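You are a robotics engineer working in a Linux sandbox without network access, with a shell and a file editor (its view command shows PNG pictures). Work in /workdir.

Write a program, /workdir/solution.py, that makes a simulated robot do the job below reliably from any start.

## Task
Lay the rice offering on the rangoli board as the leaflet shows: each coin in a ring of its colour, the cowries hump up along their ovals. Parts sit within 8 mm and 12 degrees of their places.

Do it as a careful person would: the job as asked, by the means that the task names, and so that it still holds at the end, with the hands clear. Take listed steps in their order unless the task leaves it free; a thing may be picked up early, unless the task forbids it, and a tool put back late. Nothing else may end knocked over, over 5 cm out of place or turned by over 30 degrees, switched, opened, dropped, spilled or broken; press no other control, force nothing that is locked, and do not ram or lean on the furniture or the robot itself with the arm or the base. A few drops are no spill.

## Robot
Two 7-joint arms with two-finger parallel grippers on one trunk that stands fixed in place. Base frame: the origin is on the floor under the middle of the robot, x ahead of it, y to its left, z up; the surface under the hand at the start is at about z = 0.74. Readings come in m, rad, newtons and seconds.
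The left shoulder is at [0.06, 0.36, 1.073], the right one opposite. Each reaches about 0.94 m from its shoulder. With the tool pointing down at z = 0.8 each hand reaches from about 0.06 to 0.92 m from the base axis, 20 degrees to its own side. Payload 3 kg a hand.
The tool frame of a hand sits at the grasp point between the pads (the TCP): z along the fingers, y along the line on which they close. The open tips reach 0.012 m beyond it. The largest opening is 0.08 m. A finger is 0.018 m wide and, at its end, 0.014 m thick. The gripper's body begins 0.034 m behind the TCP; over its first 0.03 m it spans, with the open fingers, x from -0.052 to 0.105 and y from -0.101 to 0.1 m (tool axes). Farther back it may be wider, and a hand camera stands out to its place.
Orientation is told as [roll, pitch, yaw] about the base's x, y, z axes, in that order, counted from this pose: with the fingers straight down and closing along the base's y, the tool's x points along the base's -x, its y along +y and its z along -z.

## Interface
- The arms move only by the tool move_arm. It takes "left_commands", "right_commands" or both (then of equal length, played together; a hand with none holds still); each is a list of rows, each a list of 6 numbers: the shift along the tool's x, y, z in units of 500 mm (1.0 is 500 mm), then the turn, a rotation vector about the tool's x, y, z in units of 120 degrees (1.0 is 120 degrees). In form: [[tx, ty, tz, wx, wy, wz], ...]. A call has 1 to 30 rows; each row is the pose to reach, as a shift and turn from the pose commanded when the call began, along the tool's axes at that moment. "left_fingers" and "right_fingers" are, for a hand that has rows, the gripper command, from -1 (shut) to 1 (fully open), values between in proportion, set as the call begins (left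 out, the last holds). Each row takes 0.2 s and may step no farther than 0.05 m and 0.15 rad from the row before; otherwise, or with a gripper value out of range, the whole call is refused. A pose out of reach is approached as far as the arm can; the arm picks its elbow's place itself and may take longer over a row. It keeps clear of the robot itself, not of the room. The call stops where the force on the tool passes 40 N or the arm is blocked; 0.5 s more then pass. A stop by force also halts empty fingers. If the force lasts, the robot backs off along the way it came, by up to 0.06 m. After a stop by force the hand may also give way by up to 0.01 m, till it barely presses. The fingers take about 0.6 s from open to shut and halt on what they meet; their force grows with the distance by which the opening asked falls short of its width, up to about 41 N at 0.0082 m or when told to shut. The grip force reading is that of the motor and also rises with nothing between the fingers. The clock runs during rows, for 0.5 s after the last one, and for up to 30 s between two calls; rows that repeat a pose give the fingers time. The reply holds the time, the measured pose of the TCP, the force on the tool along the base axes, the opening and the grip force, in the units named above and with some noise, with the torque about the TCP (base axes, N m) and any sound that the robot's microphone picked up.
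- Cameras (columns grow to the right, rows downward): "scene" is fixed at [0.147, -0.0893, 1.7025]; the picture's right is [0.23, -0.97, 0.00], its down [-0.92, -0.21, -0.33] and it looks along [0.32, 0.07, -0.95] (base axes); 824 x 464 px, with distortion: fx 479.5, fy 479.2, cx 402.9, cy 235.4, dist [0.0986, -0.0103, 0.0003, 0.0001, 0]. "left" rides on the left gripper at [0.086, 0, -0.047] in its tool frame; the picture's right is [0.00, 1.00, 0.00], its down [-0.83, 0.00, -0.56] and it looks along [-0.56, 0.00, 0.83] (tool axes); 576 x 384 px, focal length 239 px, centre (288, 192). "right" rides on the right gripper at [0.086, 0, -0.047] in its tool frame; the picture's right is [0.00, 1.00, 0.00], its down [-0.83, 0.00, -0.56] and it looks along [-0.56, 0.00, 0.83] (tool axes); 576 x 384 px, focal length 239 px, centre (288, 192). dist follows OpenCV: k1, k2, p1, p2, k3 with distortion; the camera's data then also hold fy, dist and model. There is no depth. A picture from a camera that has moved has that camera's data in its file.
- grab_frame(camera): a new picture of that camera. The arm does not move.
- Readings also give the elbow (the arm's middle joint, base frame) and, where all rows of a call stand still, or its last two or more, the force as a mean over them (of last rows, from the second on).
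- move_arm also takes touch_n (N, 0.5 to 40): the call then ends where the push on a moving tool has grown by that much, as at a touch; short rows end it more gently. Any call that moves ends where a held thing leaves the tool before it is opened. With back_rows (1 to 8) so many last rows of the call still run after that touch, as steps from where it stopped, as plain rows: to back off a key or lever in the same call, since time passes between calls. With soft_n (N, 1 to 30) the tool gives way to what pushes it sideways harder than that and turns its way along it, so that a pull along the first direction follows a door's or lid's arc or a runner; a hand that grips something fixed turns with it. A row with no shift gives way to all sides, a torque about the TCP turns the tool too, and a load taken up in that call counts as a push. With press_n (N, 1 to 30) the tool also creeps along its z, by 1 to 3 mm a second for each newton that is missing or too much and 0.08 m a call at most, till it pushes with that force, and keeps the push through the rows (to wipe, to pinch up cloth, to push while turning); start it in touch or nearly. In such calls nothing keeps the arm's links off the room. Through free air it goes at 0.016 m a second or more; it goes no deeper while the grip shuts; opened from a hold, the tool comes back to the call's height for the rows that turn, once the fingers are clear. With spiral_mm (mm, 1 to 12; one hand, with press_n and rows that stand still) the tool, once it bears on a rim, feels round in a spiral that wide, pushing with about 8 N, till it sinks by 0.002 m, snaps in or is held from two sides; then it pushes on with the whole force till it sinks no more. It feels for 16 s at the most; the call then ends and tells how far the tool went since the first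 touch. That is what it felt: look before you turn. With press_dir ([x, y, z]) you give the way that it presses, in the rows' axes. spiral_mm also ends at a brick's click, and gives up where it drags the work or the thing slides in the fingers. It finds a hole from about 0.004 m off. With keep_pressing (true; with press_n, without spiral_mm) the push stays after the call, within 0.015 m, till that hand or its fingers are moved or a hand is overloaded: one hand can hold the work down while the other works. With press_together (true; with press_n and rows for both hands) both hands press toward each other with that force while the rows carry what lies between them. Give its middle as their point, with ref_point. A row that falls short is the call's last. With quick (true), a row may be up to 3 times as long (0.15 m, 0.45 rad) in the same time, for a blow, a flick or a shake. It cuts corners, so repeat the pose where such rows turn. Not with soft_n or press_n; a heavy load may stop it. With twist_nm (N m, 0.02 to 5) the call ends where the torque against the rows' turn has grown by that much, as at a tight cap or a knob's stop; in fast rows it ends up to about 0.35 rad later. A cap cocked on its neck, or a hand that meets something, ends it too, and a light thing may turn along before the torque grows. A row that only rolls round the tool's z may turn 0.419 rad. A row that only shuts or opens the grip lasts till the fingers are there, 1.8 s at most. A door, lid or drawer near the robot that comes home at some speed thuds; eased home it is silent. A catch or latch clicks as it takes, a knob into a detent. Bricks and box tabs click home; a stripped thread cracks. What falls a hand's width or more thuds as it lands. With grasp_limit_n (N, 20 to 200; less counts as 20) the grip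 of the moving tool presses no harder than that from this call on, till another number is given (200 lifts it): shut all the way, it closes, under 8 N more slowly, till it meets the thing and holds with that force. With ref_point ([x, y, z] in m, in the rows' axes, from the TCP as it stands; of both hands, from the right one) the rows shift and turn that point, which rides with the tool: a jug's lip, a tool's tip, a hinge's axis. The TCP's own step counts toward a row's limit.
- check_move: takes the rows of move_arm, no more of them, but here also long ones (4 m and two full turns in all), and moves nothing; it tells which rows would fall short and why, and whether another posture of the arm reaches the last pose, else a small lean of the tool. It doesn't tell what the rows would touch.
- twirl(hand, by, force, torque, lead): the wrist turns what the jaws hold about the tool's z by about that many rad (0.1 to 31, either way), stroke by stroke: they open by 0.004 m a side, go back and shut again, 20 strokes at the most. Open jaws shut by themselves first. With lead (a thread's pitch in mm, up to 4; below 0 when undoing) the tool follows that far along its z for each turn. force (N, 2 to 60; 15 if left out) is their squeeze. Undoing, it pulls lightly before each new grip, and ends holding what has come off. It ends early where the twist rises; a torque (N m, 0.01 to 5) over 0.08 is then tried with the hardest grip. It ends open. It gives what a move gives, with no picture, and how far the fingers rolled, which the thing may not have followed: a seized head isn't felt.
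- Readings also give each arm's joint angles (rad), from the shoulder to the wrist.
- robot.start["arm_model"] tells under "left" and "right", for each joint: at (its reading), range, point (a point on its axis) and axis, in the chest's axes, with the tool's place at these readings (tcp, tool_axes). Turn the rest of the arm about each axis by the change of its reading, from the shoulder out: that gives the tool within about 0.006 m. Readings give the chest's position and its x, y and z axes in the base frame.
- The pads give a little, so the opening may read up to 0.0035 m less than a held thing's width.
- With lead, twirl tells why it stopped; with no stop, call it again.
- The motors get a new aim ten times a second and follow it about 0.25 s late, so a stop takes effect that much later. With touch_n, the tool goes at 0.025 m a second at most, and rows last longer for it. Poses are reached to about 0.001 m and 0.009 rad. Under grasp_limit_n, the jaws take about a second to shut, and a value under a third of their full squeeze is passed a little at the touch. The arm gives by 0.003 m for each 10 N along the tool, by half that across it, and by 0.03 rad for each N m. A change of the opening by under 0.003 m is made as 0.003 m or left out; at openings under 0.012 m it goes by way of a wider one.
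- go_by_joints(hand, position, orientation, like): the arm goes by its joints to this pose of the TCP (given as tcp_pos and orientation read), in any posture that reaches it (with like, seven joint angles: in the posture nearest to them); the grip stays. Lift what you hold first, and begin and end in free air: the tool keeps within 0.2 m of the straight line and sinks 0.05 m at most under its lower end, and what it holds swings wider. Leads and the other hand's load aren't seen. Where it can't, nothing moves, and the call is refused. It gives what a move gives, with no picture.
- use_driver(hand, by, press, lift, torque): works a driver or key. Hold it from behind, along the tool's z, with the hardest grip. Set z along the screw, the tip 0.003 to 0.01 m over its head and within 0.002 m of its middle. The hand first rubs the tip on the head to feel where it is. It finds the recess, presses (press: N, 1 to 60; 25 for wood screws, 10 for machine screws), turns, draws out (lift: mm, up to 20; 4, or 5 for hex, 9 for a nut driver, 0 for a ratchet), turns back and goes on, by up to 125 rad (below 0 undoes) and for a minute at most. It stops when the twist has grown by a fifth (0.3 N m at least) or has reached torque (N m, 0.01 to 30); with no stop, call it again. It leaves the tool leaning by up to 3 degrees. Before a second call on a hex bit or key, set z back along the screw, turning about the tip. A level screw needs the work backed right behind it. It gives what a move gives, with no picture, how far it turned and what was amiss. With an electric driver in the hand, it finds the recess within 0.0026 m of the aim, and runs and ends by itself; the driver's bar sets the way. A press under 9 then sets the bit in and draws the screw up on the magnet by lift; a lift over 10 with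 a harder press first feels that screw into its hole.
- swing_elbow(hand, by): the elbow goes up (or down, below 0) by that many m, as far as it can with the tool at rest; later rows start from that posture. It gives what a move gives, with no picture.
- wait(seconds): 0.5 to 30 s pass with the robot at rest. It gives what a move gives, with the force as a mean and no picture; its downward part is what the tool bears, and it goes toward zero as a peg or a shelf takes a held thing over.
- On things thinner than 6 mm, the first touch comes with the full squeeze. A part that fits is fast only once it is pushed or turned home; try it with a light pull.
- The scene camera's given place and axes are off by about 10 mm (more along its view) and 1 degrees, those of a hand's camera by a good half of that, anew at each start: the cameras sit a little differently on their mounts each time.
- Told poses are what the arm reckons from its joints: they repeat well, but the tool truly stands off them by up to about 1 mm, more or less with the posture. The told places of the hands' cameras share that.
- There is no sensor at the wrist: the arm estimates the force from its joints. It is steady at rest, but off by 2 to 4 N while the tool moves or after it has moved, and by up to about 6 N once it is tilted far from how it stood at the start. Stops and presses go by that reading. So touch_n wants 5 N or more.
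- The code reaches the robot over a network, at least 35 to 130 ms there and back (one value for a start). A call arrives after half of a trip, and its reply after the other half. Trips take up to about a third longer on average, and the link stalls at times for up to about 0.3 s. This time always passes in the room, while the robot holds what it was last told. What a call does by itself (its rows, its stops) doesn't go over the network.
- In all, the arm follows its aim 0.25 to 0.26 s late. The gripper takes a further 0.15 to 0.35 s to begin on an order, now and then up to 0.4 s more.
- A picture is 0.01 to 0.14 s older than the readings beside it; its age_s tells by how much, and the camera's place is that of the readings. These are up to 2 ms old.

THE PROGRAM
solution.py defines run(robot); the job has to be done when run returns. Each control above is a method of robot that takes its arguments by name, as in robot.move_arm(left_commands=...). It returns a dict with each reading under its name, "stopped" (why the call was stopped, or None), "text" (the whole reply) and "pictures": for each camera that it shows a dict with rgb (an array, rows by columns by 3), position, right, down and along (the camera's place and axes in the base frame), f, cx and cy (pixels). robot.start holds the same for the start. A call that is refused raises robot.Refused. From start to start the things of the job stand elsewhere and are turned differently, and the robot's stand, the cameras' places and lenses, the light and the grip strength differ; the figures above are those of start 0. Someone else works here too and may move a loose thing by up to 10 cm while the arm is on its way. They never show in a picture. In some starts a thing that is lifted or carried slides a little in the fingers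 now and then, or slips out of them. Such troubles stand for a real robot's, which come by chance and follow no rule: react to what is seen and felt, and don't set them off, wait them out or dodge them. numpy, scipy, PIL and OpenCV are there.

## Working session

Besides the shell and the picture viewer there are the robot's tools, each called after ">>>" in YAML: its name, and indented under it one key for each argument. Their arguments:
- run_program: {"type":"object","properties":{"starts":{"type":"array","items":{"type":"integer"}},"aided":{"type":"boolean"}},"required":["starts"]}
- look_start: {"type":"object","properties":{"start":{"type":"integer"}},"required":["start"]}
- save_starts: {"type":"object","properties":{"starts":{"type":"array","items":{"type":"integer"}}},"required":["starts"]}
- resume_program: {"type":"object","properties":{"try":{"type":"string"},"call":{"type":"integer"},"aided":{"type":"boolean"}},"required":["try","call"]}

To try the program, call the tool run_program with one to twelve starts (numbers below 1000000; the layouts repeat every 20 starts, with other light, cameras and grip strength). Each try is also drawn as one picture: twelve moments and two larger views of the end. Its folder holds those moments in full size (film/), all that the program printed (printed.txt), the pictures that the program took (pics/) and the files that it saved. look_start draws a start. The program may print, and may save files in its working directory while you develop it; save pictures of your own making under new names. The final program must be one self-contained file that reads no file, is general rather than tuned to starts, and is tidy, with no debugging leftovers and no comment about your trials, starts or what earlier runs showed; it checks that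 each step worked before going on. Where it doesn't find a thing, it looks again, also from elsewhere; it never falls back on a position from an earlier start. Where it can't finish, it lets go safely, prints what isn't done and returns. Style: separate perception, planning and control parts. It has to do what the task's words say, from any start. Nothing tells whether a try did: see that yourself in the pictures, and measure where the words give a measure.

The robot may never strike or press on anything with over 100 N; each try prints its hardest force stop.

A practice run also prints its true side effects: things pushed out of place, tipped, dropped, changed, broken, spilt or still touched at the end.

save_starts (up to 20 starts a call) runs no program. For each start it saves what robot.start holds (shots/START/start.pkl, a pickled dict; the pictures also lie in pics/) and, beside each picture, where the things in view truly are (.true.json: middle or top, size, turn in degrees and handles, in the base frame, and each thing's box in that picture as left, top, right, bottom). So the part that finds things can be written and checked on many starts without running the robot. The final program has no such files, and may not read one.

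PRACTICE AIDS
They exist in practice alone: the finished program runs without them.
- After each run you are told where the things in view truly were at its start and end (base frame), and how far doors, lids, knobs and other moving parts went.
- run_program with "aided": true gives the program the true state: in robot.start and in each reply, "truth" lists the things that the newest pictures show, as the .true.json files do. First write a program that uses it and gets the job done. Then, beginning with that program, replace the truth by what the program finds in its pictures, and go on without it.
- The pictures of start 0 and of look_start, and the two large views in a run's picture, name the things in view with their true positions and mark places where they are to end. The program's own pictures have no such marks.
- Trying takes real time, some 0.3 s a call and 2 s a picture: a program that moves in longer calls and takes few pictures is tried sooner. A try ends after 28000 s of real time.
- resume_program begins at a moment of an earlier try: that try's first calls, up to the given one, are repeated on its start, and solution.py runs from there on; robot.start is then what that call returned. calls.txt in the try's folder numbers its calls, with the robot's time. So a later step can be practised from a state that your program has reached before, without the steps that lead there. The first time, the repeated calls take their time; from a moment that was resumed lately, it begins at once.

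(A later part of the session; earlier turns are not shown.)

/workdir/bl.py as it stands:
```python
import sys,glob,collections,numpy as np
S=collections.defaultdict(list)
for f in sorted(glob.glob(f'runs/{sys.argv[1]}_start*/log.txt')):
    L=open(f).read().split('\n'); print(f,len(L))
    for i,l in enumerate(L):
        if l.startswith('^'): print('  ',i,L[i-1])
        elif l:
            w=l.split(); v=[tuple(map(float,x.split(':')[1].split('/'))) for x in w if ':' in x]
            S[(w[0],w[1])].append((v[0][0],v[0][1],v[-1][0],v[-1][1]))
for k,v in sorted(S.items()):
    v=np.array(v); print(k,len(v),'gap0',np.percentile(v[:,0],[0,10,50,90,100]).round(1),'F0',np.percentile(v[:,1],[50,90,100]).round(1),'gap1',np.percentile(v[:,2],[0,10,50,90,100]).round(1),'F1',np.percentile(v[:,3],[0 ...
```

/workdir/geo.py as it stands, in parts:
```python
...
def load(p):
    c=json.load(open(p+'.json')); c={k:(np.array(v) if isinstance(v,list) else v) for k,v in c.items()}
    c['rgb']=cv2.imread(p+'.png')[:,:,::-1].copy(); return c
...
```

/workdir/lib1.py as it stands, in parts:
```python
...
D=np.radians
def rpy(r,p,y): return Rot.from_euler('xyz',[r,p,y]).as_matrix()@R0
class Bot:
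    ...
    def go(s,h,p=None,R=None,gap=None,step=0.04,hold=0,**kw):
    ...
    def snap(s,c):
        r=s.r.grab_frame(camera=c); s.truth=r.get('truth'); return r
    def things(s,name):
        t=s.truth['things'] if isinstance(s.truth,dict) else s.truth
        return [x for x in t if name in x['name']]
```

```bash
cd /workdir; python3 -c "
import pickle,numpy as np,cv2
R=pickle.load(open('runs/012_start21/rec.pkl','rb'))
for f,P,l in R: print(np.round(f,4),np.round(l,4))
cv2.imwrite('v/a.png',cv2.resize(np.vstack([np.hstack([P[i][1] for i in (0,1,2,3,5,8)]) for f,P,l in (R[0],R[-1])])[:,:,::-1],None,fx=1.3,fy=1.3))
"; sed -n 3,20p runs/012_start21/calls.txt | tr '\n' ';'
```

```text
[1.3  0.03 0.1 ] [3.3    0.0226 2.5   ]
[1.3    0.0278 0.1   ] [3.5    0.0233 2.    ]
[1.3    0.0278 0.1   ] [3.2    0.0233 1.7   ]
[1.3   0.034 0.   ] [3.3    0.0229 2.1   ]
[1.3    0.0266 0.    ] [3.3    0.0233 2.3   ]
[1.3    0.0374 0.    ] [3.3    0.0222 3.3   ]
[1.3    0.0274 0.1   ] [3.3    0.0233 0.1   ]
[1.3    0.0259 1.2   ] [3.3    0.0218 2.9   ]
[1.2   0.027 0.1  ] [3.2    0.0233 1.6   ]
[1.3    0.0322 0.    ] [3.3    0.0226 2.2   ]
[1.3    0.0314 0.    ] [3.3    0.0229 1.8   ]
[1.3    0.0274 0.1   ] [3.2    0.0226 2.6   ]
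[1.3    0.0281 0.1   ] [3.3    0.0222 2.5   ]
[1.3    0.0326 0.1   ] [3.3    0.0222 2.4   ]
[1.3    0.0289 0.1   ] [3.3    0.0226 2.1   ]
[1.3   0.027 0.1  ] [3.3    0.0233 1.5   ]
[1.3    0.0322 0.1   ] [3.3    0.0226 2.2   ]
[1.3    0.0326 0.    ] [3.3    0.0226 2.    ]
[1.3    0.0289 0.    ] [3.2    0.0222 2.1   ]
3 5.0 s move_arm;4 6.0 s move_arm;5 7.3 s move_arm;6 7.4 s grab_frame;7 7.5 s grab_frame;8 7.6 s grab_frame;9 7.7 s grab_frame;10 7.8 s grab_frame;11 8.0 s grab_frame;12 8.1 s grab_frame;13 8.2 s grab_frame;14 8.3 s grab_frame;15 8.4 s grab_frame;16 8.5 s grab_frame;17 9.3 s move_arm;18 10.5 s move_arm;19 11.3 s move_arm;20 12.6 s move_arm;
```

View /workdir/v/a.png

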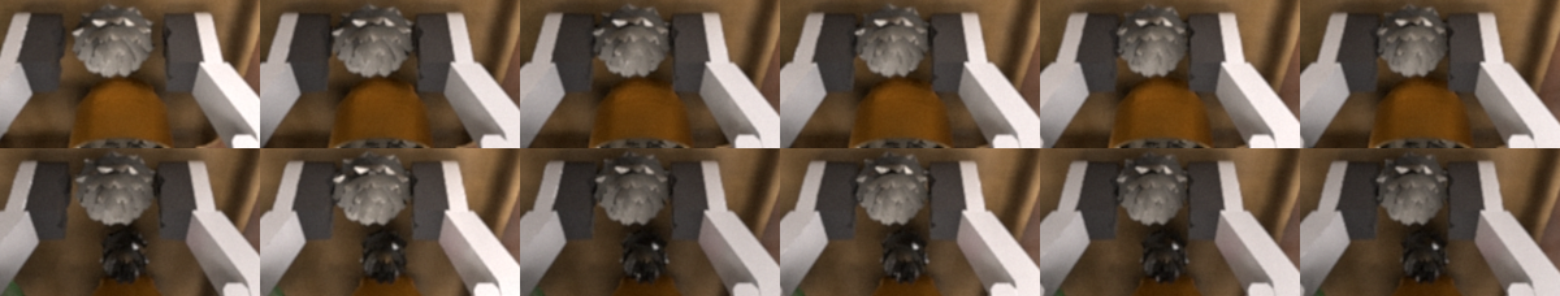

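```bash
cd /workdir; cat > gp.py <<'EOF'
import pickle,numpy as np,cv2,sys
R=pickle.load(open(sys.argv[1],'rb'))
def edges(im):
    g=im.astype(float).mean(2)[20:44]
    out=[]
    for sl,sg in ((slice(0,70),-1),(slice(130,200),1)):
        e=[]
        for row in g[:,sl]:
            d=np.clip(sg*np.diff(row),0,None); i=int(d.argmax()); a=max(i-2,0); w=d[a:i+3]
            e.append(sl.start+a+(w*np.arange(len(w))).sum()/w.sum())
        out.append(np.median(e))
    return out[1]-out[0]
E=[np.array([edges(p) for a,p in P]) for f,P,l in R]
k=0.362
off=np.median([l[1]*1000-e[-1]*k for e,(f,P,l) in zip(E,R)])
for e,(f,P,l) in zip(E,R):
    print('%.1f'%(f[1]*1000),'|',' '.join('%.1f'%(x*k+off) for x in e),'| %.1f %.1f'%(l[1]*1000,l[2]))
print([round(a,2) for a,p in R[0][1]])
EOF
python3 gp.py runs/012_start21/rec.pkl
```

```text
30.0 | 32.6 27.8 25.3 24.6 23.6 22.8 22.7 22.5 22.5 22.5 22.6 | 22.6 2.5
27.8 | 27.4 25.2 23.6 23.4 23.3 23.3 23.3 23.3 23.3 23.3 23.3 | 23.3 2.0
27.8 | 27.5 24.8 23.6 23.5 23.2 23.3 23.3 23.3 23.3 23.3 23.3 | 23.3 1.7
34.0 | 35.8 32.0 31.1 27.0 25.5 24.5 23.8 23.3 22.8 22.5 22.6 | 22.9 2.1
26.6 | 26.6 26.7 24.3 23.6 23.5 23.4 23.4 23.4 23.4 23.4 23.5 | 23.3 2.3
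37.4 | 36.8 34.6 31.8 29.5 27.1 25.4 23.9 23.5 22.6 22.3 22.2 | 22.2 3.3
27.4 | 27.0 25.3 24.2 22.8 22.1 18.9 16.8 16.4 19.9 23.4 23.4 | 23.3 0.1
25.9 | 25.8 24.4 22.7 22.2 22.2 21.9 22.0 22.1 22.1 22.1 22.1 | 21.8 2.9
27.0 | 27.5 26.8 24.8 23.7 23.5 23.5 23.4 23.5 23.4 23.4 23.4 | 23.3 1.6
32.2 | 31.9 31.8 27.1 26.9 24.8 23.6 22.9 22.6 22.5 22.5 22.6 | 22.6 2.2
31.4 | 31.3 26.3 26.3 24.3 23.4 22.9 22.7 22.8 22.7 22.8 22.8 | 22.9 1.8
27.4 | 27.0 25.4 24.1 23.4 22.6 22.6 22.5 22.5 22.6 22.6 22.6 | 22.6 2.6
28.1 | 27.9 25.8 24.3 23.7 22.5 22.4 22.3 22.3 22.3 22.3 22.3 | 22.2 2.5
32.6 | 33.4 28.5 25.5 24.5 24.0 22.7 22.5 22.3 22.2 22.2 22.3 | 22.2 2.4
28.9 | 28.5 28.5 25.1 24.4 23.4 22.7 22.6 22.5 22.6 22.6 22.6 | 22.6 2.1
27.0 | 27.6 26.6 25.4 24.1 23.6 23.5 23.3 23.3 23.3 23.3 23.3 | 23.3 1.5
32.2 | 31.8 27.6 27.0 25.4 24.3 23.6 22.4 22.4 22.4 22.4 22.4 | 22.6 2.2
32.6 | 31.6 27.2 26.8 24.8 23.9 22.5 22.5 22.4 22.4 22.4 22.4 | 22.6 2.0
28.9 | 28.7 24.8 24.2 23.5 22.5 22.4 22.4 22.3 22.3 22.3 22.3 | 22.2 2.1
[0.13, 0.13, 0.1, 0.1, 0.12, 0.12, 0.12, 0.13, 0.11, 0.11, 0.11]
```

```bash
cd /workdir
cat lib1.py > solution.py; cat >> solution.py <<'EOF'
def run(robot):
    b=Bot(robot); h='right'; b.v=False
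    rng=np.random.default_rng(int(b.last['right_tcp_pos'][0]*1e4))
    T=sorted(b.things('blossom'),key=lambda t:t['centre'][0])
    f=open('log.txt','w'); G=lambda r:'%.1f/%.1f'%(r[h+'_finger_gap']*1000,r[h+'_grip_force'])
    for j,t in enumerate(T):
      c=np.array(t['centre']); ty=D(t['yaw']%180-90)
      b.go(h,[c[0],c[1],0.82],rpy(0,0,ty+D(90)),gap=0.04,grasp_limit_n=20)
      b.snap(h); t=min(b.things('blossom'),key=lambda x:np.linalg.norm(x['centre']-c)); c=np.array(t['centre'])
      if j==0:
        for k in range(14):
          yaw=ty+D(90+(-21+7*(k%7))); z=0.7585+0.005*(k//7)
          b.go(h,[c[0],c[1],z],rpy(0,0,yaw),gap=0.036,step=0.02); o=[]
          for g in np.arange(27.2,24,-0.4):
            b.go(h,gap=0.032); r=b.go(h,gap=g/1000,hold=2); o.append('%.1f:'%g+G(r))
            if r[h+'_grip_force']>0.6: break
          r=b.go(h,hold=2); o.append(G(r))
          r=b.go(h,[c[0],c[1],z+0.006]); o.append(G(r)); r=b.go(h,[c[0],c[1],z+0.0005]);b.go(h,gap=0.036)
          print('%.0f'%np.degrees(yaw-ty),z,*o,file=f)
      else:
        for g in (25.5,24.5,23.5,22.5,20,16):
          b.go(h,[c[0],c[1],0.778],gap=g/1000,step=0.02,hold=3); o=[]
          for z in np.arange(0.773,0.7585,-0.0015):
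            r=b.go(h,[c[0],c[1],z],hold=2); o.append('%.1f:'%(r[h+'_tcp_pos'][2]*1000-757)+G(r)+'/%.1f'%r[h+'_contact_force'][2])
            if r[h+'_contact_force'][2]>6 or r['stopped']: break
          r=b.go(h,[c[0],c[1],0.778],step=0.01); b.snap(h); t=min(b.things('blossom'),key=lambda x:np.linalg.norm(x['centre']-c))
          print(g,*o,'up',G(r),t['centre'],t['tilt'],file=f)
          if t['centre'][2]>0.756: b.go(h,[c[0],c[1],0.778-t['centre'][2]+0.7535],step=0.01)
          b.go(h,gap=0.036); b.go(h,[c[0],c[1],0.778],step=0.01)
      b.go(h,gap=0.04)
      b.go(h,[c[0],c[1],0.82])
EOF
```

```text
(no output)
```

>>> run_program:
  starts: [21]
  aided: true

```text
start 21: the program ran to its end; ended at 404 s after 328 calls; force stops 0; side effects: none; picture: runs/013_start21/film.png
truly, at the start (base frame, m): painted rangoli board middle [0.541, -0.025, 0.75], turned -99.0 degrees; large gold coin middle [0.453, 0.268, 0.755], turned -90.0 degrees; large gold coin middle [0.557, 0.269, 0.755], turned -90.0 degrees; large silver coin middle [0.609, 0.269, 0.755], turned -90.0 degrees; large silver coin middle [0.505, 0.268, 0.755], turned -90.0 degrees; large money cowrie middle [0.454, 0.196, 0.753], turned -90.0 degrees; large money cowrie middle [0.506, 0.196, 0.753], turned 90.0 degrees; large money cowrie middle [0.558, 0.197, 0.753], turned -90.0 degrees; large money cowrie middle [0.61, 0.197, 0.753], turned 90.0 degrees; double jasmine blossom middle [0.417, -0.306, 0.753], turned -90.0 degrees; double jasmine blossom middle [0.417, -0.354, 0.753], turned -90.0 degrees; oblong brass stool middle [0.563, -0.299, 0.76], turned -90.0 degrees; narrow betel leaf middle [0.491, -0.299, 0.754], turned -90.0 degrees; heaped rice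 cup middle [0.417, -0.252, 0.759], turned -90.0 degrees; leaf and flower tray middle [0.495, -0.299, 0.748], turned -90.0 degrees; coin and shell tray middle [0.532, 0.233, 0.747], turned -90.0 degrees
truly, at the end (base frame, m): painted rangoli board middle [0.541, -0.025, 0.75], turned -99.0 degrees; large gold coin middle [0.453, 0.268, 0.755], turned -90.0 degrees; large gold coin middle [0.557, 0.269, 0.755], turned -90.0 degrees; large silver coin middle [0.609, 0.269, 0.755], turned -90.0 degrees; large silver coin middle [0.505, 0.268, 0.755], turned -90.0 degrees; large money cowrie middle [0.454, 0.196, 0.753], turned -90.0 degrees; large money cowrie middle [0.506, 0.196, 0.753], turned 90.0 degrees; large money cowrie middle [0.558, 0.197, 0.753], turned -90.0 degrees; large money cowrie middle [0.61, 0.197, 0.753], turned 90.0 degrees; double jasmine blossom middle [0.417, -0.306, 0.753], turned -89.0 degrees; double jasmine blossom middle [0.416, -0.353, 0.752], turned -90.0 degrees; oblong brass stool middle [0.563, -0.299, 0.76], turned -90.0 degrees; narrow betel leaf middle [0.491, -0.299, 0.754], turned -90.0 degrees; heaped rice cup middle [0.417, -0.252, 0.759], turned -90.0 degrees; leaf and flower tray middle [0.495, -0.299, 0.748], turned -90.0 degrees; coin and shell tray middle [0.532, 0.233, 0.747], turned -90.0 degrees
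```

```bash
cd /workdir; cat runs/013_start21/log.txt
```

```text
69 0.7585 27.2:27.0/0.0 26.8:27.0/0.2 26.4:27.0/0.1 26.0:27.0/0.1 25.6:27.0/0.1 25.2:24.4/2.0 24.4/1.8 24.4/2.0
76 0.7585 27.2:27.4/0.2 26.8:27.4/0.0 26.4:27.4/0.1 26.0:27.4/0.0 25.6:27.4/0.1 25.2:24.8/1.5 24.8/1.1 24.8/1.0
83 0.7585 27.2:26.6/0.1 26.8:26.6/0.0 26.4:26.6/0.1 26.0:26.6/0.0 25.6:26.6/0.0 25.2:26.6/0.0 24.8:24.1/1.1 24.1/1.7 24.1/1.4
90 0.7585 27.2:27.0/0.2 26.8:27.0/0.1 26.4:27.0/0.1 26.0:27.0/0.0 25.6:27.0/0.1 25.2:25.5/0.2 24.8:24.1/1.2 24.1/1.3 24.1/1.4
97 0.7585 27.2:27.0/0.0 26.8:27.0/0.1 26.4:27.0/0.0 26.0:27.0/0.0 25.6:27.0/0.0 25.2:24.4/1.2 24.4/1.8 24.4/1.4
104 0.7585 27.2:27.4/0.1 26.8:27.4/0.2 26.4:27.4/0.2 26.0:27.4/0.1 25.6:27.4/0.1 25.2:24.8/0.9 24.8/1.6 24.8/1.3
111 0.7585 27.2:26.6/0.3 26.8:27.0/0.5 26.4:27.4/0.1 26.0:27.4/0.2 25.6:24.8/0.9 24.8/1.2 24.8/1.0
69 0.7635 27.2:26.6/0.1 26.8:27.0/0.4 26.4:27.4/0.0 26.0:27.4/0.1 25.6:27.4/0.1 25.2:24.4/0.3 24.8:24.1/1.3 24.1/1.6 24.1/1.6
76 0.7635 27.2:27.4/0.1 26.8:27.4/0.0 26.4:27.4/0.1 26.0:27.4/0.1 25.6:27.4/0.0 25.2:25.2/1.4 25.2/0.9 25.2/0.9
83 0.7635 27.2:27.0/0.1 26.8:27.0/0.1 26.4:27.0/0.2 26.0:27.0/0.1 25.6:25.5/0.2 25.2:26.6/0.0 24.8:26.6/0.1 24.4:24.4/1.0 24.4/1.0 24.4/1.4
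90 0.7635 27.2:27.4/0.2 26.8:27.4/0.0 26.4:27.4/0.1 26.0:27.4/0.0 25.6:27.4/0.1 25.2:24.8/1.1 24.4/1.2 24.8/1.8
97 0.7635 27.2:27.8/0.1 26.8:26.6/0.0 26.4:26.6/0.0 26.0:26.6/0.0 25.6:26.6/0.0 25.2:26.6/0.0 24.8:23.3/2.0 23.3/1.8 23.3/2.5
104 0.7635 27.2:27.4/0.0 26.8:27.4/0.1 26.4:27.4/0.1 26.0:27.4/0.1 25.6:27.4/0.0 25.2:24.8/1.3 24.8/1.1 24.8/1.2
111 0.7635 27.2:27.8/0.0 26.8:26.6/0.1 26.4:26.6/0.8 26.6/0.9 26.6/0.5
25.5 15.9:25.2/0.1/0.4 14.7:25.2/0.0/1.0 12.9:25.2/0.1/1.1 11.5:25.2/0.2/1.4 10.4:25.2/0.6/3.8 9.6:25.2/0.9/4.8 8.6:25.2/0.8/4.8 5.6:25.2/0.4/0.0 4.2:25.2/0.7/0.1 2.1:25.2/1.0/1.4 up 25.2/0.3 [0.417, -0.354, 0.771] 0
24.5 15.9:26.3/0.1/-0.5 14.5:26.3/0.1/-1.6 13.0:26.3/0.1/-1.1 11.1:26.3/0.0/-0.1 10.3:26.3/0.0/0.4 8.4:26.3/0.1/1.4 7.4:26.3/0.0/1.5 5.4:26.3/0.1/0.6 4.0:26.3/0.0/0.9 3.0:26.3/0.1/0.9 up 26.3/0.0 [0.417, -0.353, 0.753] 0
23.5 15.9:23.3/0.1/-1.5 14.2:23.3/0.1/-1.1 12.7:23.3/0.1/-0.4 11.3:23.3/0.1/-0.6 10.5:23.3/0.3/0.9 9.5:23.3/0.1/3.1 8.9:23.3/0.1/6.6 up 23.3/0.0 [0.416, -0.353, 0.752] 1
22.5 15.6:22.2/0.1/-1.1 14.1:22.2/0.1/-1.6 13.4:22.2/0.0/-0.8 11.4:22.2/0.1/1.9 10.7:22.2/0.1/2.5 9.7:22.2/0.5/4.0 9.1:22.2/0.1/8.5 up 22.2/0.0 [0.416, -0.353, 0.752] 1
20 16.3:21.5/0.1/1.1 14.5:21.5/0.1/0.6 13.0:21.5/0.0/1.9 11.6:21.5/0.1/0.9 10.5:21.5/0.0/3.4 9.7:21.1/0.1/4.9 9.0:21.5/0.3/8.6 up 21.5/0.1 [0.416, -0.353, 0.752] 1
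16 16.0:16.3/0.0/-0.1 14.7:16.3/0.2/0.8 12.9:16.3/0.1/1.6 11.9:16.3/0.1/2.7 11.1:16.3/0.1/4.3 10.6:16.3/0.0/6.2 up 16.3/0.2 [0.416, -0.353, 0.752] 1
```

```bash
cd /workdir
cat lib1.py > solution.py; cat >> solution.py <<'EOF'
def run(robot):
    b=Bot(robot); h='right'; b.v=False
    rng=np.random.default_rng(int(b.last['right_tcp_pos'][0]*1e4))
    T=sorted(b.things('blossom'),key=lambda t:t['centre'][0])
    f=open('log.txt','w')
    for t in T:
      c=np.array(t['centre']); ty=D(t['yaw']%180-90)
      b.go(h,[c[0],c[1],0.82],rpy(0,0,ty+D(90)),gap=0.04)
      b.snap(h); t=min(b.things('blossom'),key=lambda x:np.linalg.norm(x['centre']-c)); c=np.array(t['centre'])
      b.go(h,[c[0],c[1],0.7585],step=0.02,touch_n=6)
      for k in range(50):
        pre=rng.uniform(0.034,0.042); g=rng.choice([24.5,24.8,25.1])
        yaw=ty+D(90+rng.uniform(-15,15)); off=rng.uniform(-0.001,0.001)
        b.go(h,gap=pre)
        b.go(h,[c[0]+off,c[1],0.7585],rpy(0,0,yaw))
        o=[]; t0=b.last['clock']; g0=b.last[h+'_finger_gap']
        r=b.go(h,gap=g/1000)
        lo=1
        for i in range(2):
            o.append('%.1f:%.1f/%.1f'%(r['clock']-t0,r[h+'_finger_gap']*1000,r[h+'_grip_force'])); lo=min(lo,r[h+'_finger_gap'])
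            if i<1: r=b.go(h,hold=2)
        print(g,'-',g0,'%.1f'%(off*1000),'%.0f'%np.degrees(yaw-ty),*o,file=f)
        if lo<0.0205 or (r[h+'_grip_force']<0.3 and r[h+'_finger_gap']<0.0243): print('^^^',file=f); break
      b.go(h,gap=0.04)
      b.go(h,[c[0],c[1],0.82])
EOF
```

```text
(no output)
```

>>> run_program:
  starts: [0,3,21]
  aided: true

```text
start 0: the program ran to its end; ended at 487 s after 410 calls; force stops 0; side effects: offer flower broken; picture: runs/014_start0/film.png
truly, at the start (base frame, m): painted rangoli board middle [0.559, -0.031, 0.75], turned -90.0 degrees; large gold coin middle [0.451, 0.263, 0.755], turned -91.0 degrees; large gold coin middle [0.555, 0.261, 0.755], turned -91.0 degrees; large silver coin middle [0.607, 0.26, 0.755], turned -91.0 degrees; large silver coin middle [0.503, 0.262, 0.755], turned -91.0 degrees; large money cowrie middle [0.45, 0.192, 0.753], turned -91.0 degrees; large money cowrie middle [0.502, 0.19, 0.753], turned 89.0 degrees; large money cowrie middle [0.554, 0.189, 0.753], turned -91.0 degrees; large money cowrie middle [0.606, 0.187, 0.753], turned 89.0 degrees; double jasmine blossom middle [0.43, -0.302, 0.753], turned -87.0 degrees; double jasmine blossom middle [0.432, -0.35, 0.753], turned -87.0 degrees; oblong brass stool middle [0.575, -0.289, 0.76], turned -87.0 degrees; narrow betel leaf middle [0.503, -0.292, 0.754], turned -87.0 degrees; heaped rice cup middle [0.427, -0.248, 0.759], turned -87.0 degrees; leaf and flower tray middle [0.508, -0.292, 0.748], turned -87.0 degrees; coin and shell tray middle [0.528, 0.226, 0.747], turned -91.0 degrees
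truly, at the end (base frame, m): painted rangoli board middle [0.559, -0.031, 0.75], turned -90.0 degrees; large gold coin middle [0.451, 0.263, 0.755], turned -91.0 degrees; large gold coin middle [0.555, 0.261, 0.755], turned -91.0 degrees; large silver coin middle [0.607, 0.26, 0.755], turned -91.0 degrees; large silver coin middle [0.503, 0.262, 0.755], turned -91.0 degrees; large money cowrie middle [0.45, 0.192, 0.753], turned -91.0 degrees; large money cowrie middle [0.502, 0.19, 0.753], turned 89.0 degrees; large money cowrie middle [0.554, 0.189, 0.753], turned -91.0 degrees; large money cowrie middle [0.606, 0.187, 0.753], turned 89.0 degrees; double jasmine blossom middle [0.432, -0.303, 0.753], turned -84.0 degrees; double jasmine blossom middle [0.432, -0.35, 0.753], turned -80.0 degrees; oblong brass stool middle [0.575, -0.289, 0.76], turned -87.0 degrees; narrow betel leaf middle [0.503, -0.292, 0.754], turned -87.0 degrees; heaped rice cup middle [0.427, -0.248, 0.759], turned -87.0 degrees; leaf and flower tray middle [0.508, -0.292, 0.748], turned -87.0 degrees; coin and shell tray middle [0.528, 0.226, 0.747], turned -91.0 degrees

start 3: the program ran to its end; ended at 81 s after 70 calls; force stops 0; side effects: offer flower broken; offer flower broken; picture: runs/014_start3/film.png
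truly, at the start (base frame, m): painted rangoli board middle [0.502, 0.069, 0.75], turned -95.0 degrees; large gold coin middle [0.387, 0.366, 0.755], turned -90.0 degrees; large gold coin middle [0.491, 0.366, 0.755], turned -90.0 degrees; large silver coin middle [0.543, 0.366, 0.755], turned -90.0 degrees; large silver coin middle [0.439, 0.366, 0.755], turned -90.0 degrees; large money cowrie middle [0.387, 0.295, 0.753], turned -90.0 degrees; large money cowrie middle [0.439, 0.294, 0.753], turned 90.0 degrees; large money cowrie middle [0.491, 0.295, 0.753], turned -90.0 degrees; large money cowrie middle [0.543, 0.294, 0.753], turned 90.0 degrees; double jasmine blossom middle [0.378, -0.187, 0.753], turned -95.0 degrees; double jasmine blossom middle [0.373, -0.234, 0.753], turned -95.0 degrees; oblong brass stool middle [0.524, -0.195, 0.76], turned -95.0 degrees; narrow betel leaf middle [0.452, -0.188, 0.754], turned -95.0 degrees; heaped rice cup middle [0.383, -0.133, 0.759], turned -95.0 degrees; coin and shell tray middle [0.465, 0.33, 0.747], turned -90.0 degrees; leaf and flower tray middle [0.456, -0.188, 0.748], turned -95.0 degrees
truly, at the end (base frame, m): painted rangoli board middle [0.502, 0.069, 0.75], turned -95.0 degrees; large gold coin middle [0.387, 0.366, 0.755], turned -90.0 degrees; large gold coin middle [0.491, 0.366, 0.755], turned -90.0 degrees; large silver coin middle [0.543, 0.366, 0.755], turned -90.0 degrees; large silver coin middle [0.439, 0.366, 0.755], turned -90.0 degrees; large money cowrie middle [0.387, 0.295, 0.753], turned -90.0 degrees; large money cowrie middle [0.439, 0.294, 0.753], turned 90.0 degrees; large money cowrie middle [0.491, 0.295, 0.753], turned -90.0 degrees; large money cowrie middle [0.543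, 0.294, 0.753], turned 90.0 degrees; double jasmine blossom middle [0.378, -0.185, 0.753], turned -101.0 degrees; double jasmine blossom middle [0.373, -0.234, 0.753], turned -103.0 degrees; oblong brass stool middle [0.524, -0.195, 0.76], turned -95.0 degrees; narrow betel leaf middle [0.452, -0.188, 0.754], turned -95.0 degrees; heaped rice cup middle [0.383, -0.133, 0.759], turned -95.0 degrees; leaf and flower tray middle [0.456, -0.188, 0.748], turned -95.0 degrees; coin and shell tray middle [0.465, 0.33, 0.747], turned -90.0 degrees

start 21: the program ran to its end; ended at 154 s after 130 calls; force stops 0; side effects: offer flower broken; offer flower broken; picture: runs/014_start21/film.png
truly, at the start (base frame, m): painted rangoli board middle [0.541, -0.025, 0.75], turned -99.0 degrees; large gold coin middle [0.453, 0.268, 0.755], turned -90.0 degrees; large gold coin middle [0.557, 0.269, 0.755], turned -90.0 degrees; large silver coin middle [0.609, 0.269, 0.755], turned -90.0 degrees; large silver coin middle [0.505, 0.268, 0.755], turned -90.0 degrees; large money cowrie middle [0.454, 0.196, 0.753], turned -90.0 degrees; large money cowrie middle [0.506, 0.196, 0.753], turned 90.0 degrees; large money cowrie middle [0.558, 0.197, 0.753], turned -90.0 degrees; large money cowrie middle [0.61, 0.197, 0.753], turned 90.0 degrees; double jasmine blossom middle [0.417, -0.306, 0.753], turned -90.0 degrees; double jasmine blossom middle [0.417, -0.354, 0.753], turned -90.0 degrees; oblong brass stool middle [0.563, -0.299, 0.76], turned -90.0 degrees; narrow betel leaf middle [0.491, -0.299, 0.754], turned -90.0 degrees; heaped rice cup middle [0.417, -0.252, 0.759], turned -90.0 degrees; leaf and flower tray middle [0.495, -0.299, 0.748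], turned -90.0 degrees; coin and shell tray middle [0.532, 0.233, 0.747], turned -90.0 degrees
truly, at the end (base frame, m): painted rangoli board middle [0.541, -0.025, 0.75], turned -99.0 degrees; large gold coin middle [0.453, 0.268, 0.755], turned -90.0 degrees; large gold coin middle [0.557, 0.269, 0.755], turned -90.0 degrees; large silver coin middle [0.609, 0.269, 0.755], turned -90.0 degrees; large silver coin middle [0.505, 0.268, 0.755], turned -90.0 degrees; large money cowrie middle [0.454, 0.196, 0.753], turned -90.0 degrees; large money cowrie middle [0.506, 0.196, 0.753], turned 90.0 degrees; large money cowrie middle [0.558, 0.197, 0.753], turned -90.0 degrees; large money cowrie middle [0.61, 0.197, 0.753], turned 90.0 degrees; double jasmine blossom middle [0.417, -0.308, 0.753], turned -81.0 degrees; double jasmine blossom middle [0.419, -0.353, 0.753], turned -95.0 degrees; oblong brass stool middle [0.563, -0.299, 0.76], turned -90.0 degrees; narrow betel leaf middle [0.491, -0.299, 0.754], turned -90.0 degrees; heaped rice cup middle [0.417, -0.252, 0.759], turned -90.0 degrees; leaf and flower tray middle [0.495, -0.299, 0.748], turned -90.0 degrees; coin and shell tray middle [0.532, 0.233, 0.747], turned -90.0 degrees
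```

```bash
cd /workdir; python3 bl.py 014; head -20 runs/014_start3/log.txt
```

```text
runs/014_start0/log.txt 101
runs/014_start21/log.txt 33
   10 24.5 - 0.0374 -0.1 76 1.2:24.1/0.0 2.4:24.1/0.0
   31 24.5 - 0.034 0.3 81 1.2:24.1/0.0 2.4:24.1/0.1
runs/014_start3/log.txt 18
   6 24.5 - 0.0351 -0.1 103 0.9:24.1/0.1 2.1:24.1/0.1
   16 24.8 - 0.036 -0.7 84 1.0:18.0/12.2 2.2:24.4/0.1
('24.5', '-') 48 gap0 [22.1 23.5 24.5 24.8 25.7] F0 [1.1 2.1 4.4] gap1 [23.1 23.8 24.5 24.8 25.7] F1 [0.  0.  0.9 2.  2.6]
('24.8', '-') 55 gap0 [18.  23.5 24.8 25.2 25.2] F0 [ 0.9  2.  12.2] gap1 [23.1 23.5 24.8 25.2 25.9] F1 [0.  0.  1.1 1.9 2.3]
('25.1', '-') 42 gap0 [23.1 23.5 25.  25.3 25.5] F0 [1.  2.1 3.1] gap1 [23.5 23.5 25.2 25.5 26.2] F1 [0.  0.1 0.9 2.2 2.9]
24.5 - 0.0339 -0.1 78 1.3:24.4/1.5 2.5:24.4/1.6
24.8 - 0.0383 0.9 90 1.0:24.9/2.0 2.2:24.9/1.8
24.5 - 0.0357 -1.0 85 1.0:23.2/2.2 2.1:23.2/1.8
25.1 - 0.0383 -0.6 79 1.9:24.9/0.0 3.0:24.9/0.1
24.8 - 0.0409 0.4 94 1.2:24.9/0.1 2.3:24.9/0.0
24.5 - 0.0351 -0.1 103 0.9:24.1/0.1 2.1:24.1/0.1
^^^
24.5 - 0.0371 1.0 89 0.9:24.6/2.4 2.1:24.4/2.0
25.1 - 0.0415 -0.5 83 1.2:23.5/1.9 2.4:23.5/2.9
24.8 - 0.0354 0.2 89 1.0:24.9/1.1 2.2:24.9/0.9
24.5 - 0.0348 -0.8 94 1.1:23.8/2.4 2.3:23.8/2.6
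24.5 - 0.0397 -0.4 94 1.2:23.5/2.0 2.3:23.8/2.1
24.8 - 0.0377 -0.3 88 1.1:24.9/0.9 2.3:24.9/0.9
24.8 - 0.0339 -0.5 94 1.1:23.5/1.6 2.3:23.5/2.0
24.8 - 0.0415 0.6 76 1.3:24.9/0.7 1.9:24.9/1.3
24.8 - 0.036 -0.7 84 1.0:18.0/12.2 2.2:24.4/0.1
^^^
```

```bash
cd /workdir
echo; cut -d' ' -f1,3- runs/014_start21/log.txt; awk '{print $1,$7}' runs/014_start0/log.txt | sed 's/ [0-9.]*:/>/' | tr '\n' ' '
```

```text
24.5 0.04 -0.6 95 1.2:24.4/1.1 2.4:24.4/0.7
24.8 0.0385 0.6 82 1.3:24.4/1.1 2.5:24.4/1.5
25.1 0.0396 0.8 81 1.2:24.8/1.3 2.4:24.8/0.7
25.1 0.0348 0.3 83 1.0:25.2/0.7 2.2:25.2/1.2
24.8 0.04 0.3 95 1.2:22.9/1.4 2.4:25.9/0.0
25.1 0.0411 0.5 79 1.5:25.2/0.9 2.7:25.2/0.9
25.1 0.0392 0.4 80 1.1:24.1/2.2 2.3:24.1/2.2
24.8 0.037 0.1 99 1.8:25.2/0.0 3.0:25.2/0.1
24.8 0.0411 0.7 81 1.0:25.2/0.1 2.2:25.2/0.0
24.5 0.0374 -0.1 76 1.2:24.1/0.0 2.4:24.1/0.0
^^^
24.8 0.0374 -0.1 86 1.0:23.3/2.3 2.2:23.3/2.3
25.1 0.0385 -0.3 83 1.4:23.7/2.0 2.6:23.7/2.3
24.8 0.0355 0.3 90 1.1:24.8/1.3 2.4:24.8/0.8
24.8 0.0407 -0.3 103 1.2:25.2/0.6 2.4:25.2/1.2
24.5 0.0389 -0.4 85 1.2:24.1/1.2 2.4:24.1/0.6
24.5 0.0411 -0.7 94 1.5:24.4/1.1 2.7:24.4/0.7
24.8 0.0403 -0.5 83 1.2:24.8/1.0 2.4:24.8/1.3
24.5 0.0366 -0.0 99 1.3:23.7/1.8 2.5:23.7/2.3
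25.1 0.0407 -0.1 77 1.2:25.2/0.4 2.4:25.2/1.1
24.5 0.037 0.8 95 1.2:24.4/1.2 2.4:24.4/1.5
24.8 0.0385 0.9 97 1.2:24.8/0.6 2.4:24.8/1.5
24.8 0.0355 0.2 104 1.0:25.2/1.2 1.6:25.2/1.1
24.5 0.0359 -0.7 82 1.2:23.3/1.3 2.4:23.3/1.9
24.5 0.0411 -0.2 89 1.4:24.4/1.4 2.6:24.4/1.4
24.5 0.0366 -0.1 87 1.2:24.8/0.8 2.4:24.8/1.2
25.1 0.0396 -0.3 86 1.2:24.8/0.7 2.4:24.8/0.5
25.1 0.0359 0.1 104 1.2:25.2/0.9 2.5:25.2/0.9
24.5 0.0374 0.2 82 1.2:24.4/1.1 2.4:24.4/0.3
25.1 0.0363 1.0 86 1.9:25.2/0.1 3.1:25.2/0.1
24.5 0.034 0.3 81 1.2:24.1/0.0 2.4:24.1/0.1
^^^
24.5>24.3/1.4 24.8>24.7/1.5 24.5>24.8/0.9 24.8>25.2/0.6 24.8>23.5/2.2 25.1>26.2/0.0 25.1>25.3/0.6 24.5>24.7/1.8 25.1>23.5/1.6 24.8>24.8/2.0 25.1>25.2/0.7 24.5>24.7/1.4 24.8>24.8/0.7 24.8>25.0/0.9 24.5>24.3/1.6 24.8>24.7/1.0 25.1>24.8/1.0 24.8>25.0/0.9 25.1>25.2/1.8 25.1>25.3/0.8 24.8>24.7/1.1 24.8>24.8/0.8 25.1>25.2/0.9 25.1>25.2/0.5 24.8>23.1/1.3 24.5>24.3/0.8 24.8>24.7/1.5 25.1>26.2/0.0 25.1>25.3/0.7 25.1>23.5/2.1 24.8>24.7/1.4 24.8>25.2/1.6 24.5>24.5/1.6 25.1>23.6/2.2 24.5>24.8/0.7 24.8>25.2/0.9 25.1>25.3/1.4 24.5>24.5/0.7 24.8>24.8/1.2 24.8>25.0/1.1 24.5>24.1/1.0 25.1>25.5/0.8 24.8>24.7/1.2 25.1>25.2/1.8 25.1>25.3/0.7 24.8>23.5/2.0 24.5>24.7/1.1 24.8>24.8/1.4 25.1>25.3/2.1 24.8>24.7/1.5 24.8>24.8/0.8 24.8>25.2/0.7 24.8>23.5/2.2 25.1>26.0/0.1 25.1>25.2/0.9 24.5>24.5/1.2 24.8>24.7/1.0 24.5>24.7/1.3 24.5>24.8/1.0 24.5>25.7/0.0 25.1>23.6/2.2 24.8>24.8/1.5 24.5>23.5/2.3 25.1>25.5/0.4 24.5>24.7/0.6 24.8>24.8/0.9 24.8>25.2/1.3 24.5>24.3/0.2 24.5>24.7/0.9 25.1>26.2/0.1 24.8>23.1/1.5 25.1>25.3/1.4 24.5>24.7/1.6 25.1>24.8/1.0 24.5>23.1/2.4 25.1>25.3/1.1 25.1>23.5/2.1 25.1>23.6/2.0 25.1>23.5/1.5 24.8>24.7/1.7 24.5>24.8/0.1 24.8>24.8/0.0 24.5>24.8/0.0 24.5>24.8/0.0 24.5>24.8/0.0 24.5>24.8/0.0 24.8>24.8/0.1 24.8>24.8/0.1 25.1>24.8/0.2 24.5>24.8/0.0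 24.8>24.8/0.1 24.8>24.8/0.0 24.5>24.8/0.1 24.5>24.8/0.0 24.5>24.8/0.0 24.8>24.8/0.0 24.8>24.8/0.1 24.8>24.8/0.0 25.1>24.8/0.0 24.5>24.8/0.1 
```

```bash
cd /workdir; cat lib1.py > solution.py; cat >> solution.py <<'EOF'
def run(robot):
    b=Bot(robot); h='right'; b.v=False
    rng=np.random.default_rng(int(b.last['right_tcp_pos'][0]*1e4))
    T=sorted(b.things('blossom'),key=lambda t:t['centre'][0])
    f=open('log.txt','w')
    for j,t in enumerate(T):
      c=np.array(t['centre']); ty=D(t['yaw']%180-90)
      b.go(h,[c[0],c[1],0.82],rpy(0,0,ty+D(90)),gap=0.04)
      b.snap(h); t=min(b.things('blossom'),key=lambda x:np.linalg.norm(x['centre']-c)); c=np.array(t['centre'])
      b.go(h,[c[0],c[1],0.7585],step=0.02,touch_n=6); weak=0
      for k in range(40):
        lim=(200,20)[j]
        yaw=ty+D(90+rng.uniform(-15,15)); off=rng.uniform(-0.001,0.001)
        b.go(h,gap=0.034,grasp_limit_n=lim)
        b.go(h,[c[0]+off,c[1],0.7585],rpy(0,0,yaw))
        pre=[]
        for n in range(12):
            if n: b.go(h,gap=rng.uniform(0.031,0.036))
            g0=b.go(h,gap=0.0279,hold=2)[h+'_finger_gap']; pre.append('%.1f'%(g0*1000))
            if 0.02745<g0<0.02815: break
        o=[]; t0=b.last['clock']
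        r=b.go(h,gap=g0-0.0027)
        lo=1
        for i in range(2):
            o.append('%.1f:%.1f/%.1f'%(r['clock']-t0,r[h+'_finger_gap']*1000,r[h+'_grip_force'])); lo=min(lo,r[h+'_finger_gap'])
            if i<1: r=b.go(h,hold=2)
        print(lim,'-',','.join(pre),'%.1f'%(off*1000),'%.0f'%np.degrees(yaw-ty),*o,file=f)
        weak=weak+1 if r[h+'_grip_force']<0.3 else 0
        if lo<0.0205 or weak>=4: print('^^^',file=f); break
      b.go(h,gap=0.04)
      b.go(h,[c[0],c[1],0.82])
EOF
```

```text
(no output)
```

>>> run_program:
  starts: [0,3,21]
  aided: true

```text
start 0: the program ran to its end; ended at 1275 s after 952 calls; force stops 0; side effects: none; picture: runs/015_start0/film.png
truly, at the start (base frame, m): painted rangoli board middle [0.559, -0.031, 0.75], turned -90.0 degrees; large gold coin middle [0.451, 0.263, 0.755], turned -91.0 degrees; large gold coin middle [0.555, 0.261, 0.755], turned -91.0 degrees; large silver coin middle [0.607, 0.26, 0.755], turned -91.0 degrees; large silver coin middle [0.503, 0.262, 0.755], turned -91.0 degrees; large money cowrie middle [0.45, 0.192, 0.753], turned -91.0 degrees; large money cowrie middle [0.502, 0.19, 0.753], turned 89.0 degrees; large money cowrie middle [0.554, 0.189, 0.753], turned -91.0 degrees; large money cowrie middle [0.606, 0.187, 0.753], turned 89.0 degrees; double jasmine blossom middle [0.43, -0.302, 0.753], turned -87.0 degrees; double jasmine blossom middle [0.432, -0.35, 0.753], turned -87.0 degrees; oblong brass stool middle [0.575, -0.289, 0.76], turned -87.0 degrees; narrow betel leaf middle [0.503, -0.292, 0.754], turned -87.0 degrees; heaped rice cup middle [0.427, -0.248, 0.759], turned -87.0 degrees; leaf and flower tray middle [0.508, -0.292, 0.748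], turned -87.0 degrees; coin and shell tray middle [0.528, 0.226, 0.747], turned -91.0 degrees
truly, at the end (base frame, m): painted rangoli board middle [0.559, -0.031, 0.75], turned -90.0 degrees; large gold coin middle [0.451, 0.263, 0.755], turned -91.0 degrees; large gold coin middle [0.555, 0.261, 0.755], turned -91.0 degrees; large silver coin middle [0.607, 0.26, 0.755], turned -91.0 degrees; large silver coin middle [0.503, 0.262, 0.755], turned -91.0 degrees; large money cowrie middle [0.45, 0.192, 0.753], turned -91.0 degrees; large money cowrie middle [0.502, 0.19, 0.753], turned 89.0 degrees; large money cowrie middle [0.554, 0.189, 0.753], turned -91.0 degrees; large money cowrie middle [0.606, 0.187, 0.753], turned 89.0 degrees; double jasmine blossom middle [0.431, -0.301, 0.753], turned -92.0 degrees; double jasmine blossom middle [0.433, -0.349, 0.753], turned -93.0 degrees; oblong brass stool middle [0.575, -0.289, 0.76], turned -87.0 degrees; narrow betel leaf middle [0.503, -0.292, 0.754], turned -87.0 degrees; heaped rice cup middle [0.427, -0.248, 0.759], turned -87.0 degrees; leaf and flower tray middle [0.507, -0.292, 0.748], turned -87.0 degrees; coin and shell tray middle [0.528, 0.226, 0.747], turned -91.0 degrees

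start 3: the program ran to its end; ended at 1062 s after 832 calls; force stops 0; side effects: none; picture: runs/015_start3/film.png
truly, at the start (base frame, m): painted rangoli board middle [0.502, 0.069, 0.75], turned -95.0 degrees; large gold coin middle [0.387, 0.366, 0.755], turned -90.0 degrees; large gold coin middle [0.491, 0.366, 0.755], turned -90.0 degrees; large silver coin middle [0.543, 0.366, 0.755], turned -90.0 degrees; large silver coin middle [0.439, 0.366, 0.755], turned -90.0 degrees; large money cowrie middle [0.387, 0.295, 0.753], turned -90.0 degrees; large money cowrie middle [0.439, 0.294, 0.753], turned 90.0 degrees; large money cowrie middle [0.491, 0.295, 0.753], turned -90.0 degrees; large money cowrie middle [0.543, 0.294, 0.753], turned 90.0 degrees; double jasmine blossom middle [0.378, -0.187, 0.753], turned -95.0 degrees; double jasmine blossom middle [0.373, -0.234, 0.753], turned -95.0 degrees; oblong brass stool middle [0.524, -0.195, 0.76], turned -95.0 degrees; narrow betel leaf middle [0.452, -0.188, 0.754], turned -95.0 degrees; heaped rice cup middle [0.383, -0.133, 0.759], turned -95.0 degrees; coin and shell tray middle [0.465, 0.33, 0.747], turned -90.0 degrees; leaf and flower tray middle [0.456, -0.188, 0.748], turned -95.0 degrees
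truly, at the end (base frame, m): painted rangoli board middle [0.502, 0.069, 0.75], turned -95.0 degrees; large gold coin middle [0.387, 0.366, 0.755], turned -90.0 degrees; large gold coin middle [0.491, 0.366, 0.755], turned -90.0 degrees; large silver coin middle [0.543, 0.366, 0.755], turned -90.0 degrees; large silver coin middle [0.439, 0.366, 0.755], turned -90.0 degrees; large money cowrie middle [0.387, 0.295, 0.753], turned -90.0 degrees; large money cowrie middle [0.439, 0.294, 0.753], turned 90.0 degrees; large money cowrie middle [0.491, 0.295, 0.753], turned -90.0 degrees; large money cowrie middle [0.543, 0.294, 0.753], turned 90.0 degrees; double jasmine blossom middle [0.379, -0.185, 0.753], turned -101.0 degrees; double jasmine blossom middle [0.373, -0.234, 0.753], turned -107.0 degrees; oblong brass stool middle [0.524, -0.195, 0.76], turned -95.0 degrees; narrow betel leaf middle [0.452, -0.188, 0.754], turned -95.0 degrees; heaped rice cup middle [0.383, -0.133, 0.759], turned -95.0 degrees; leaf and flower tray middle [0.456, -0.188, 0.748], turned -95.0 degrees; coin and shell tray middle [0.465, 0.33, 0.747], turned -90.0 degrees

start 21: the program ran to its end; ended at 984 s after 772 calls; force stops 0; side effects: none; picture: runs/015_start21/film.png
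truly, at the start (base frame, m): painted rangoli board middle [0.541, -0.025, 0.75], turned -99.0 degrees; large gold coin middle [0.453, 0.268, 0.755], turned -90.0 degrees; large gold coin middle [0.557, 0.269, 0.755], turned -90.0 degrees; large silver coin middle [0.609, 0.269, 0.755], turned -90.0 degrees; large silver coin middle [0.505, 0.268, 0.755], turned -90.0 degrees; large money cowrie middle [0.454, 0.196, 0.753], turned -90.0 degrees; large money cowrie middle [0.506, 0.196, 0.753], turned 90.0 degrees; large money cowrie middle [0.558, 0.197, 0.753], turned -90.0 degrees; large money cowrie middle [0.61, 0.197, 0.753], turned 90.0 degrees; double jasmine blossom middle [0.417, -0.306, 0.753], turned -90.0 degrees; double jasmine blossom middle [0.417, -0.354, 0.753], turned -90.0 degrees; oblong brass stool middle [0.563, -0.299, 0.76], turned -90.0 degrees; narrow betel leaf middle [0.491, -0.299, 0.754], turned -90.0 degrees; heaped rice cup middle [0.417, -0.252, 0.759], turned -90.0 degrees; leaf and flower tray middle [0.495, -0.299, 0.748], turned -90.0 degrees; coin and shell tray middle [0.532, 0.233, 0.747], turned -90.0 degrees
truly, at the end (base frame, m): painted rangoli board middle [0.541, -0.025, 0.75], turned -99.0 degrees; large gold coin middle [0.453, 0.268, 0.755], turned -90.0 degrees; large gold coin middle [0.557, 0.269, 0.755], turned -90.0 degrees; large silver coin middle [0.609, 0.269, 0.755], turned -90.0 degrees; large silver coin middle [0.505, 0.268, 0.755], turned -90.0 degrees; large money cowrie middle [0.454, 0.196, 0.753], turned -90.0 degrees; large money cowrie middle [0.506, 0.196, 0.753], turned 90.0 degrees; large money cowrie middle [0.558, 0.197, 0.753], turned -90.0 degrees; large money cowrie middle [0.61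, 0.197, 0.753], turned 90.0 degrees; double jasmine blossom middle [0.418, -0.307, 0.753], turned -83.0 degrees; double jasmine blossom middle [0.418, -0.354, 0.753], turned -94.0 degrees; oblong brass stool middle [0.563, -0.299, 0.76], turned -90.0 degrees; narrow betel leaf middle [0.491, -0.299, 0.754], turned -90.0 degrees; heaped rice cup middle [0.417, -0.252, 0.759], turned -90.0 degrees; leaf and flower tray middle [0.495, -0.299, 0.748], turned -90.0 degrees; coin and shell tray middle [0.532, 0.233, 0.747], turned -90.0 degrees
```

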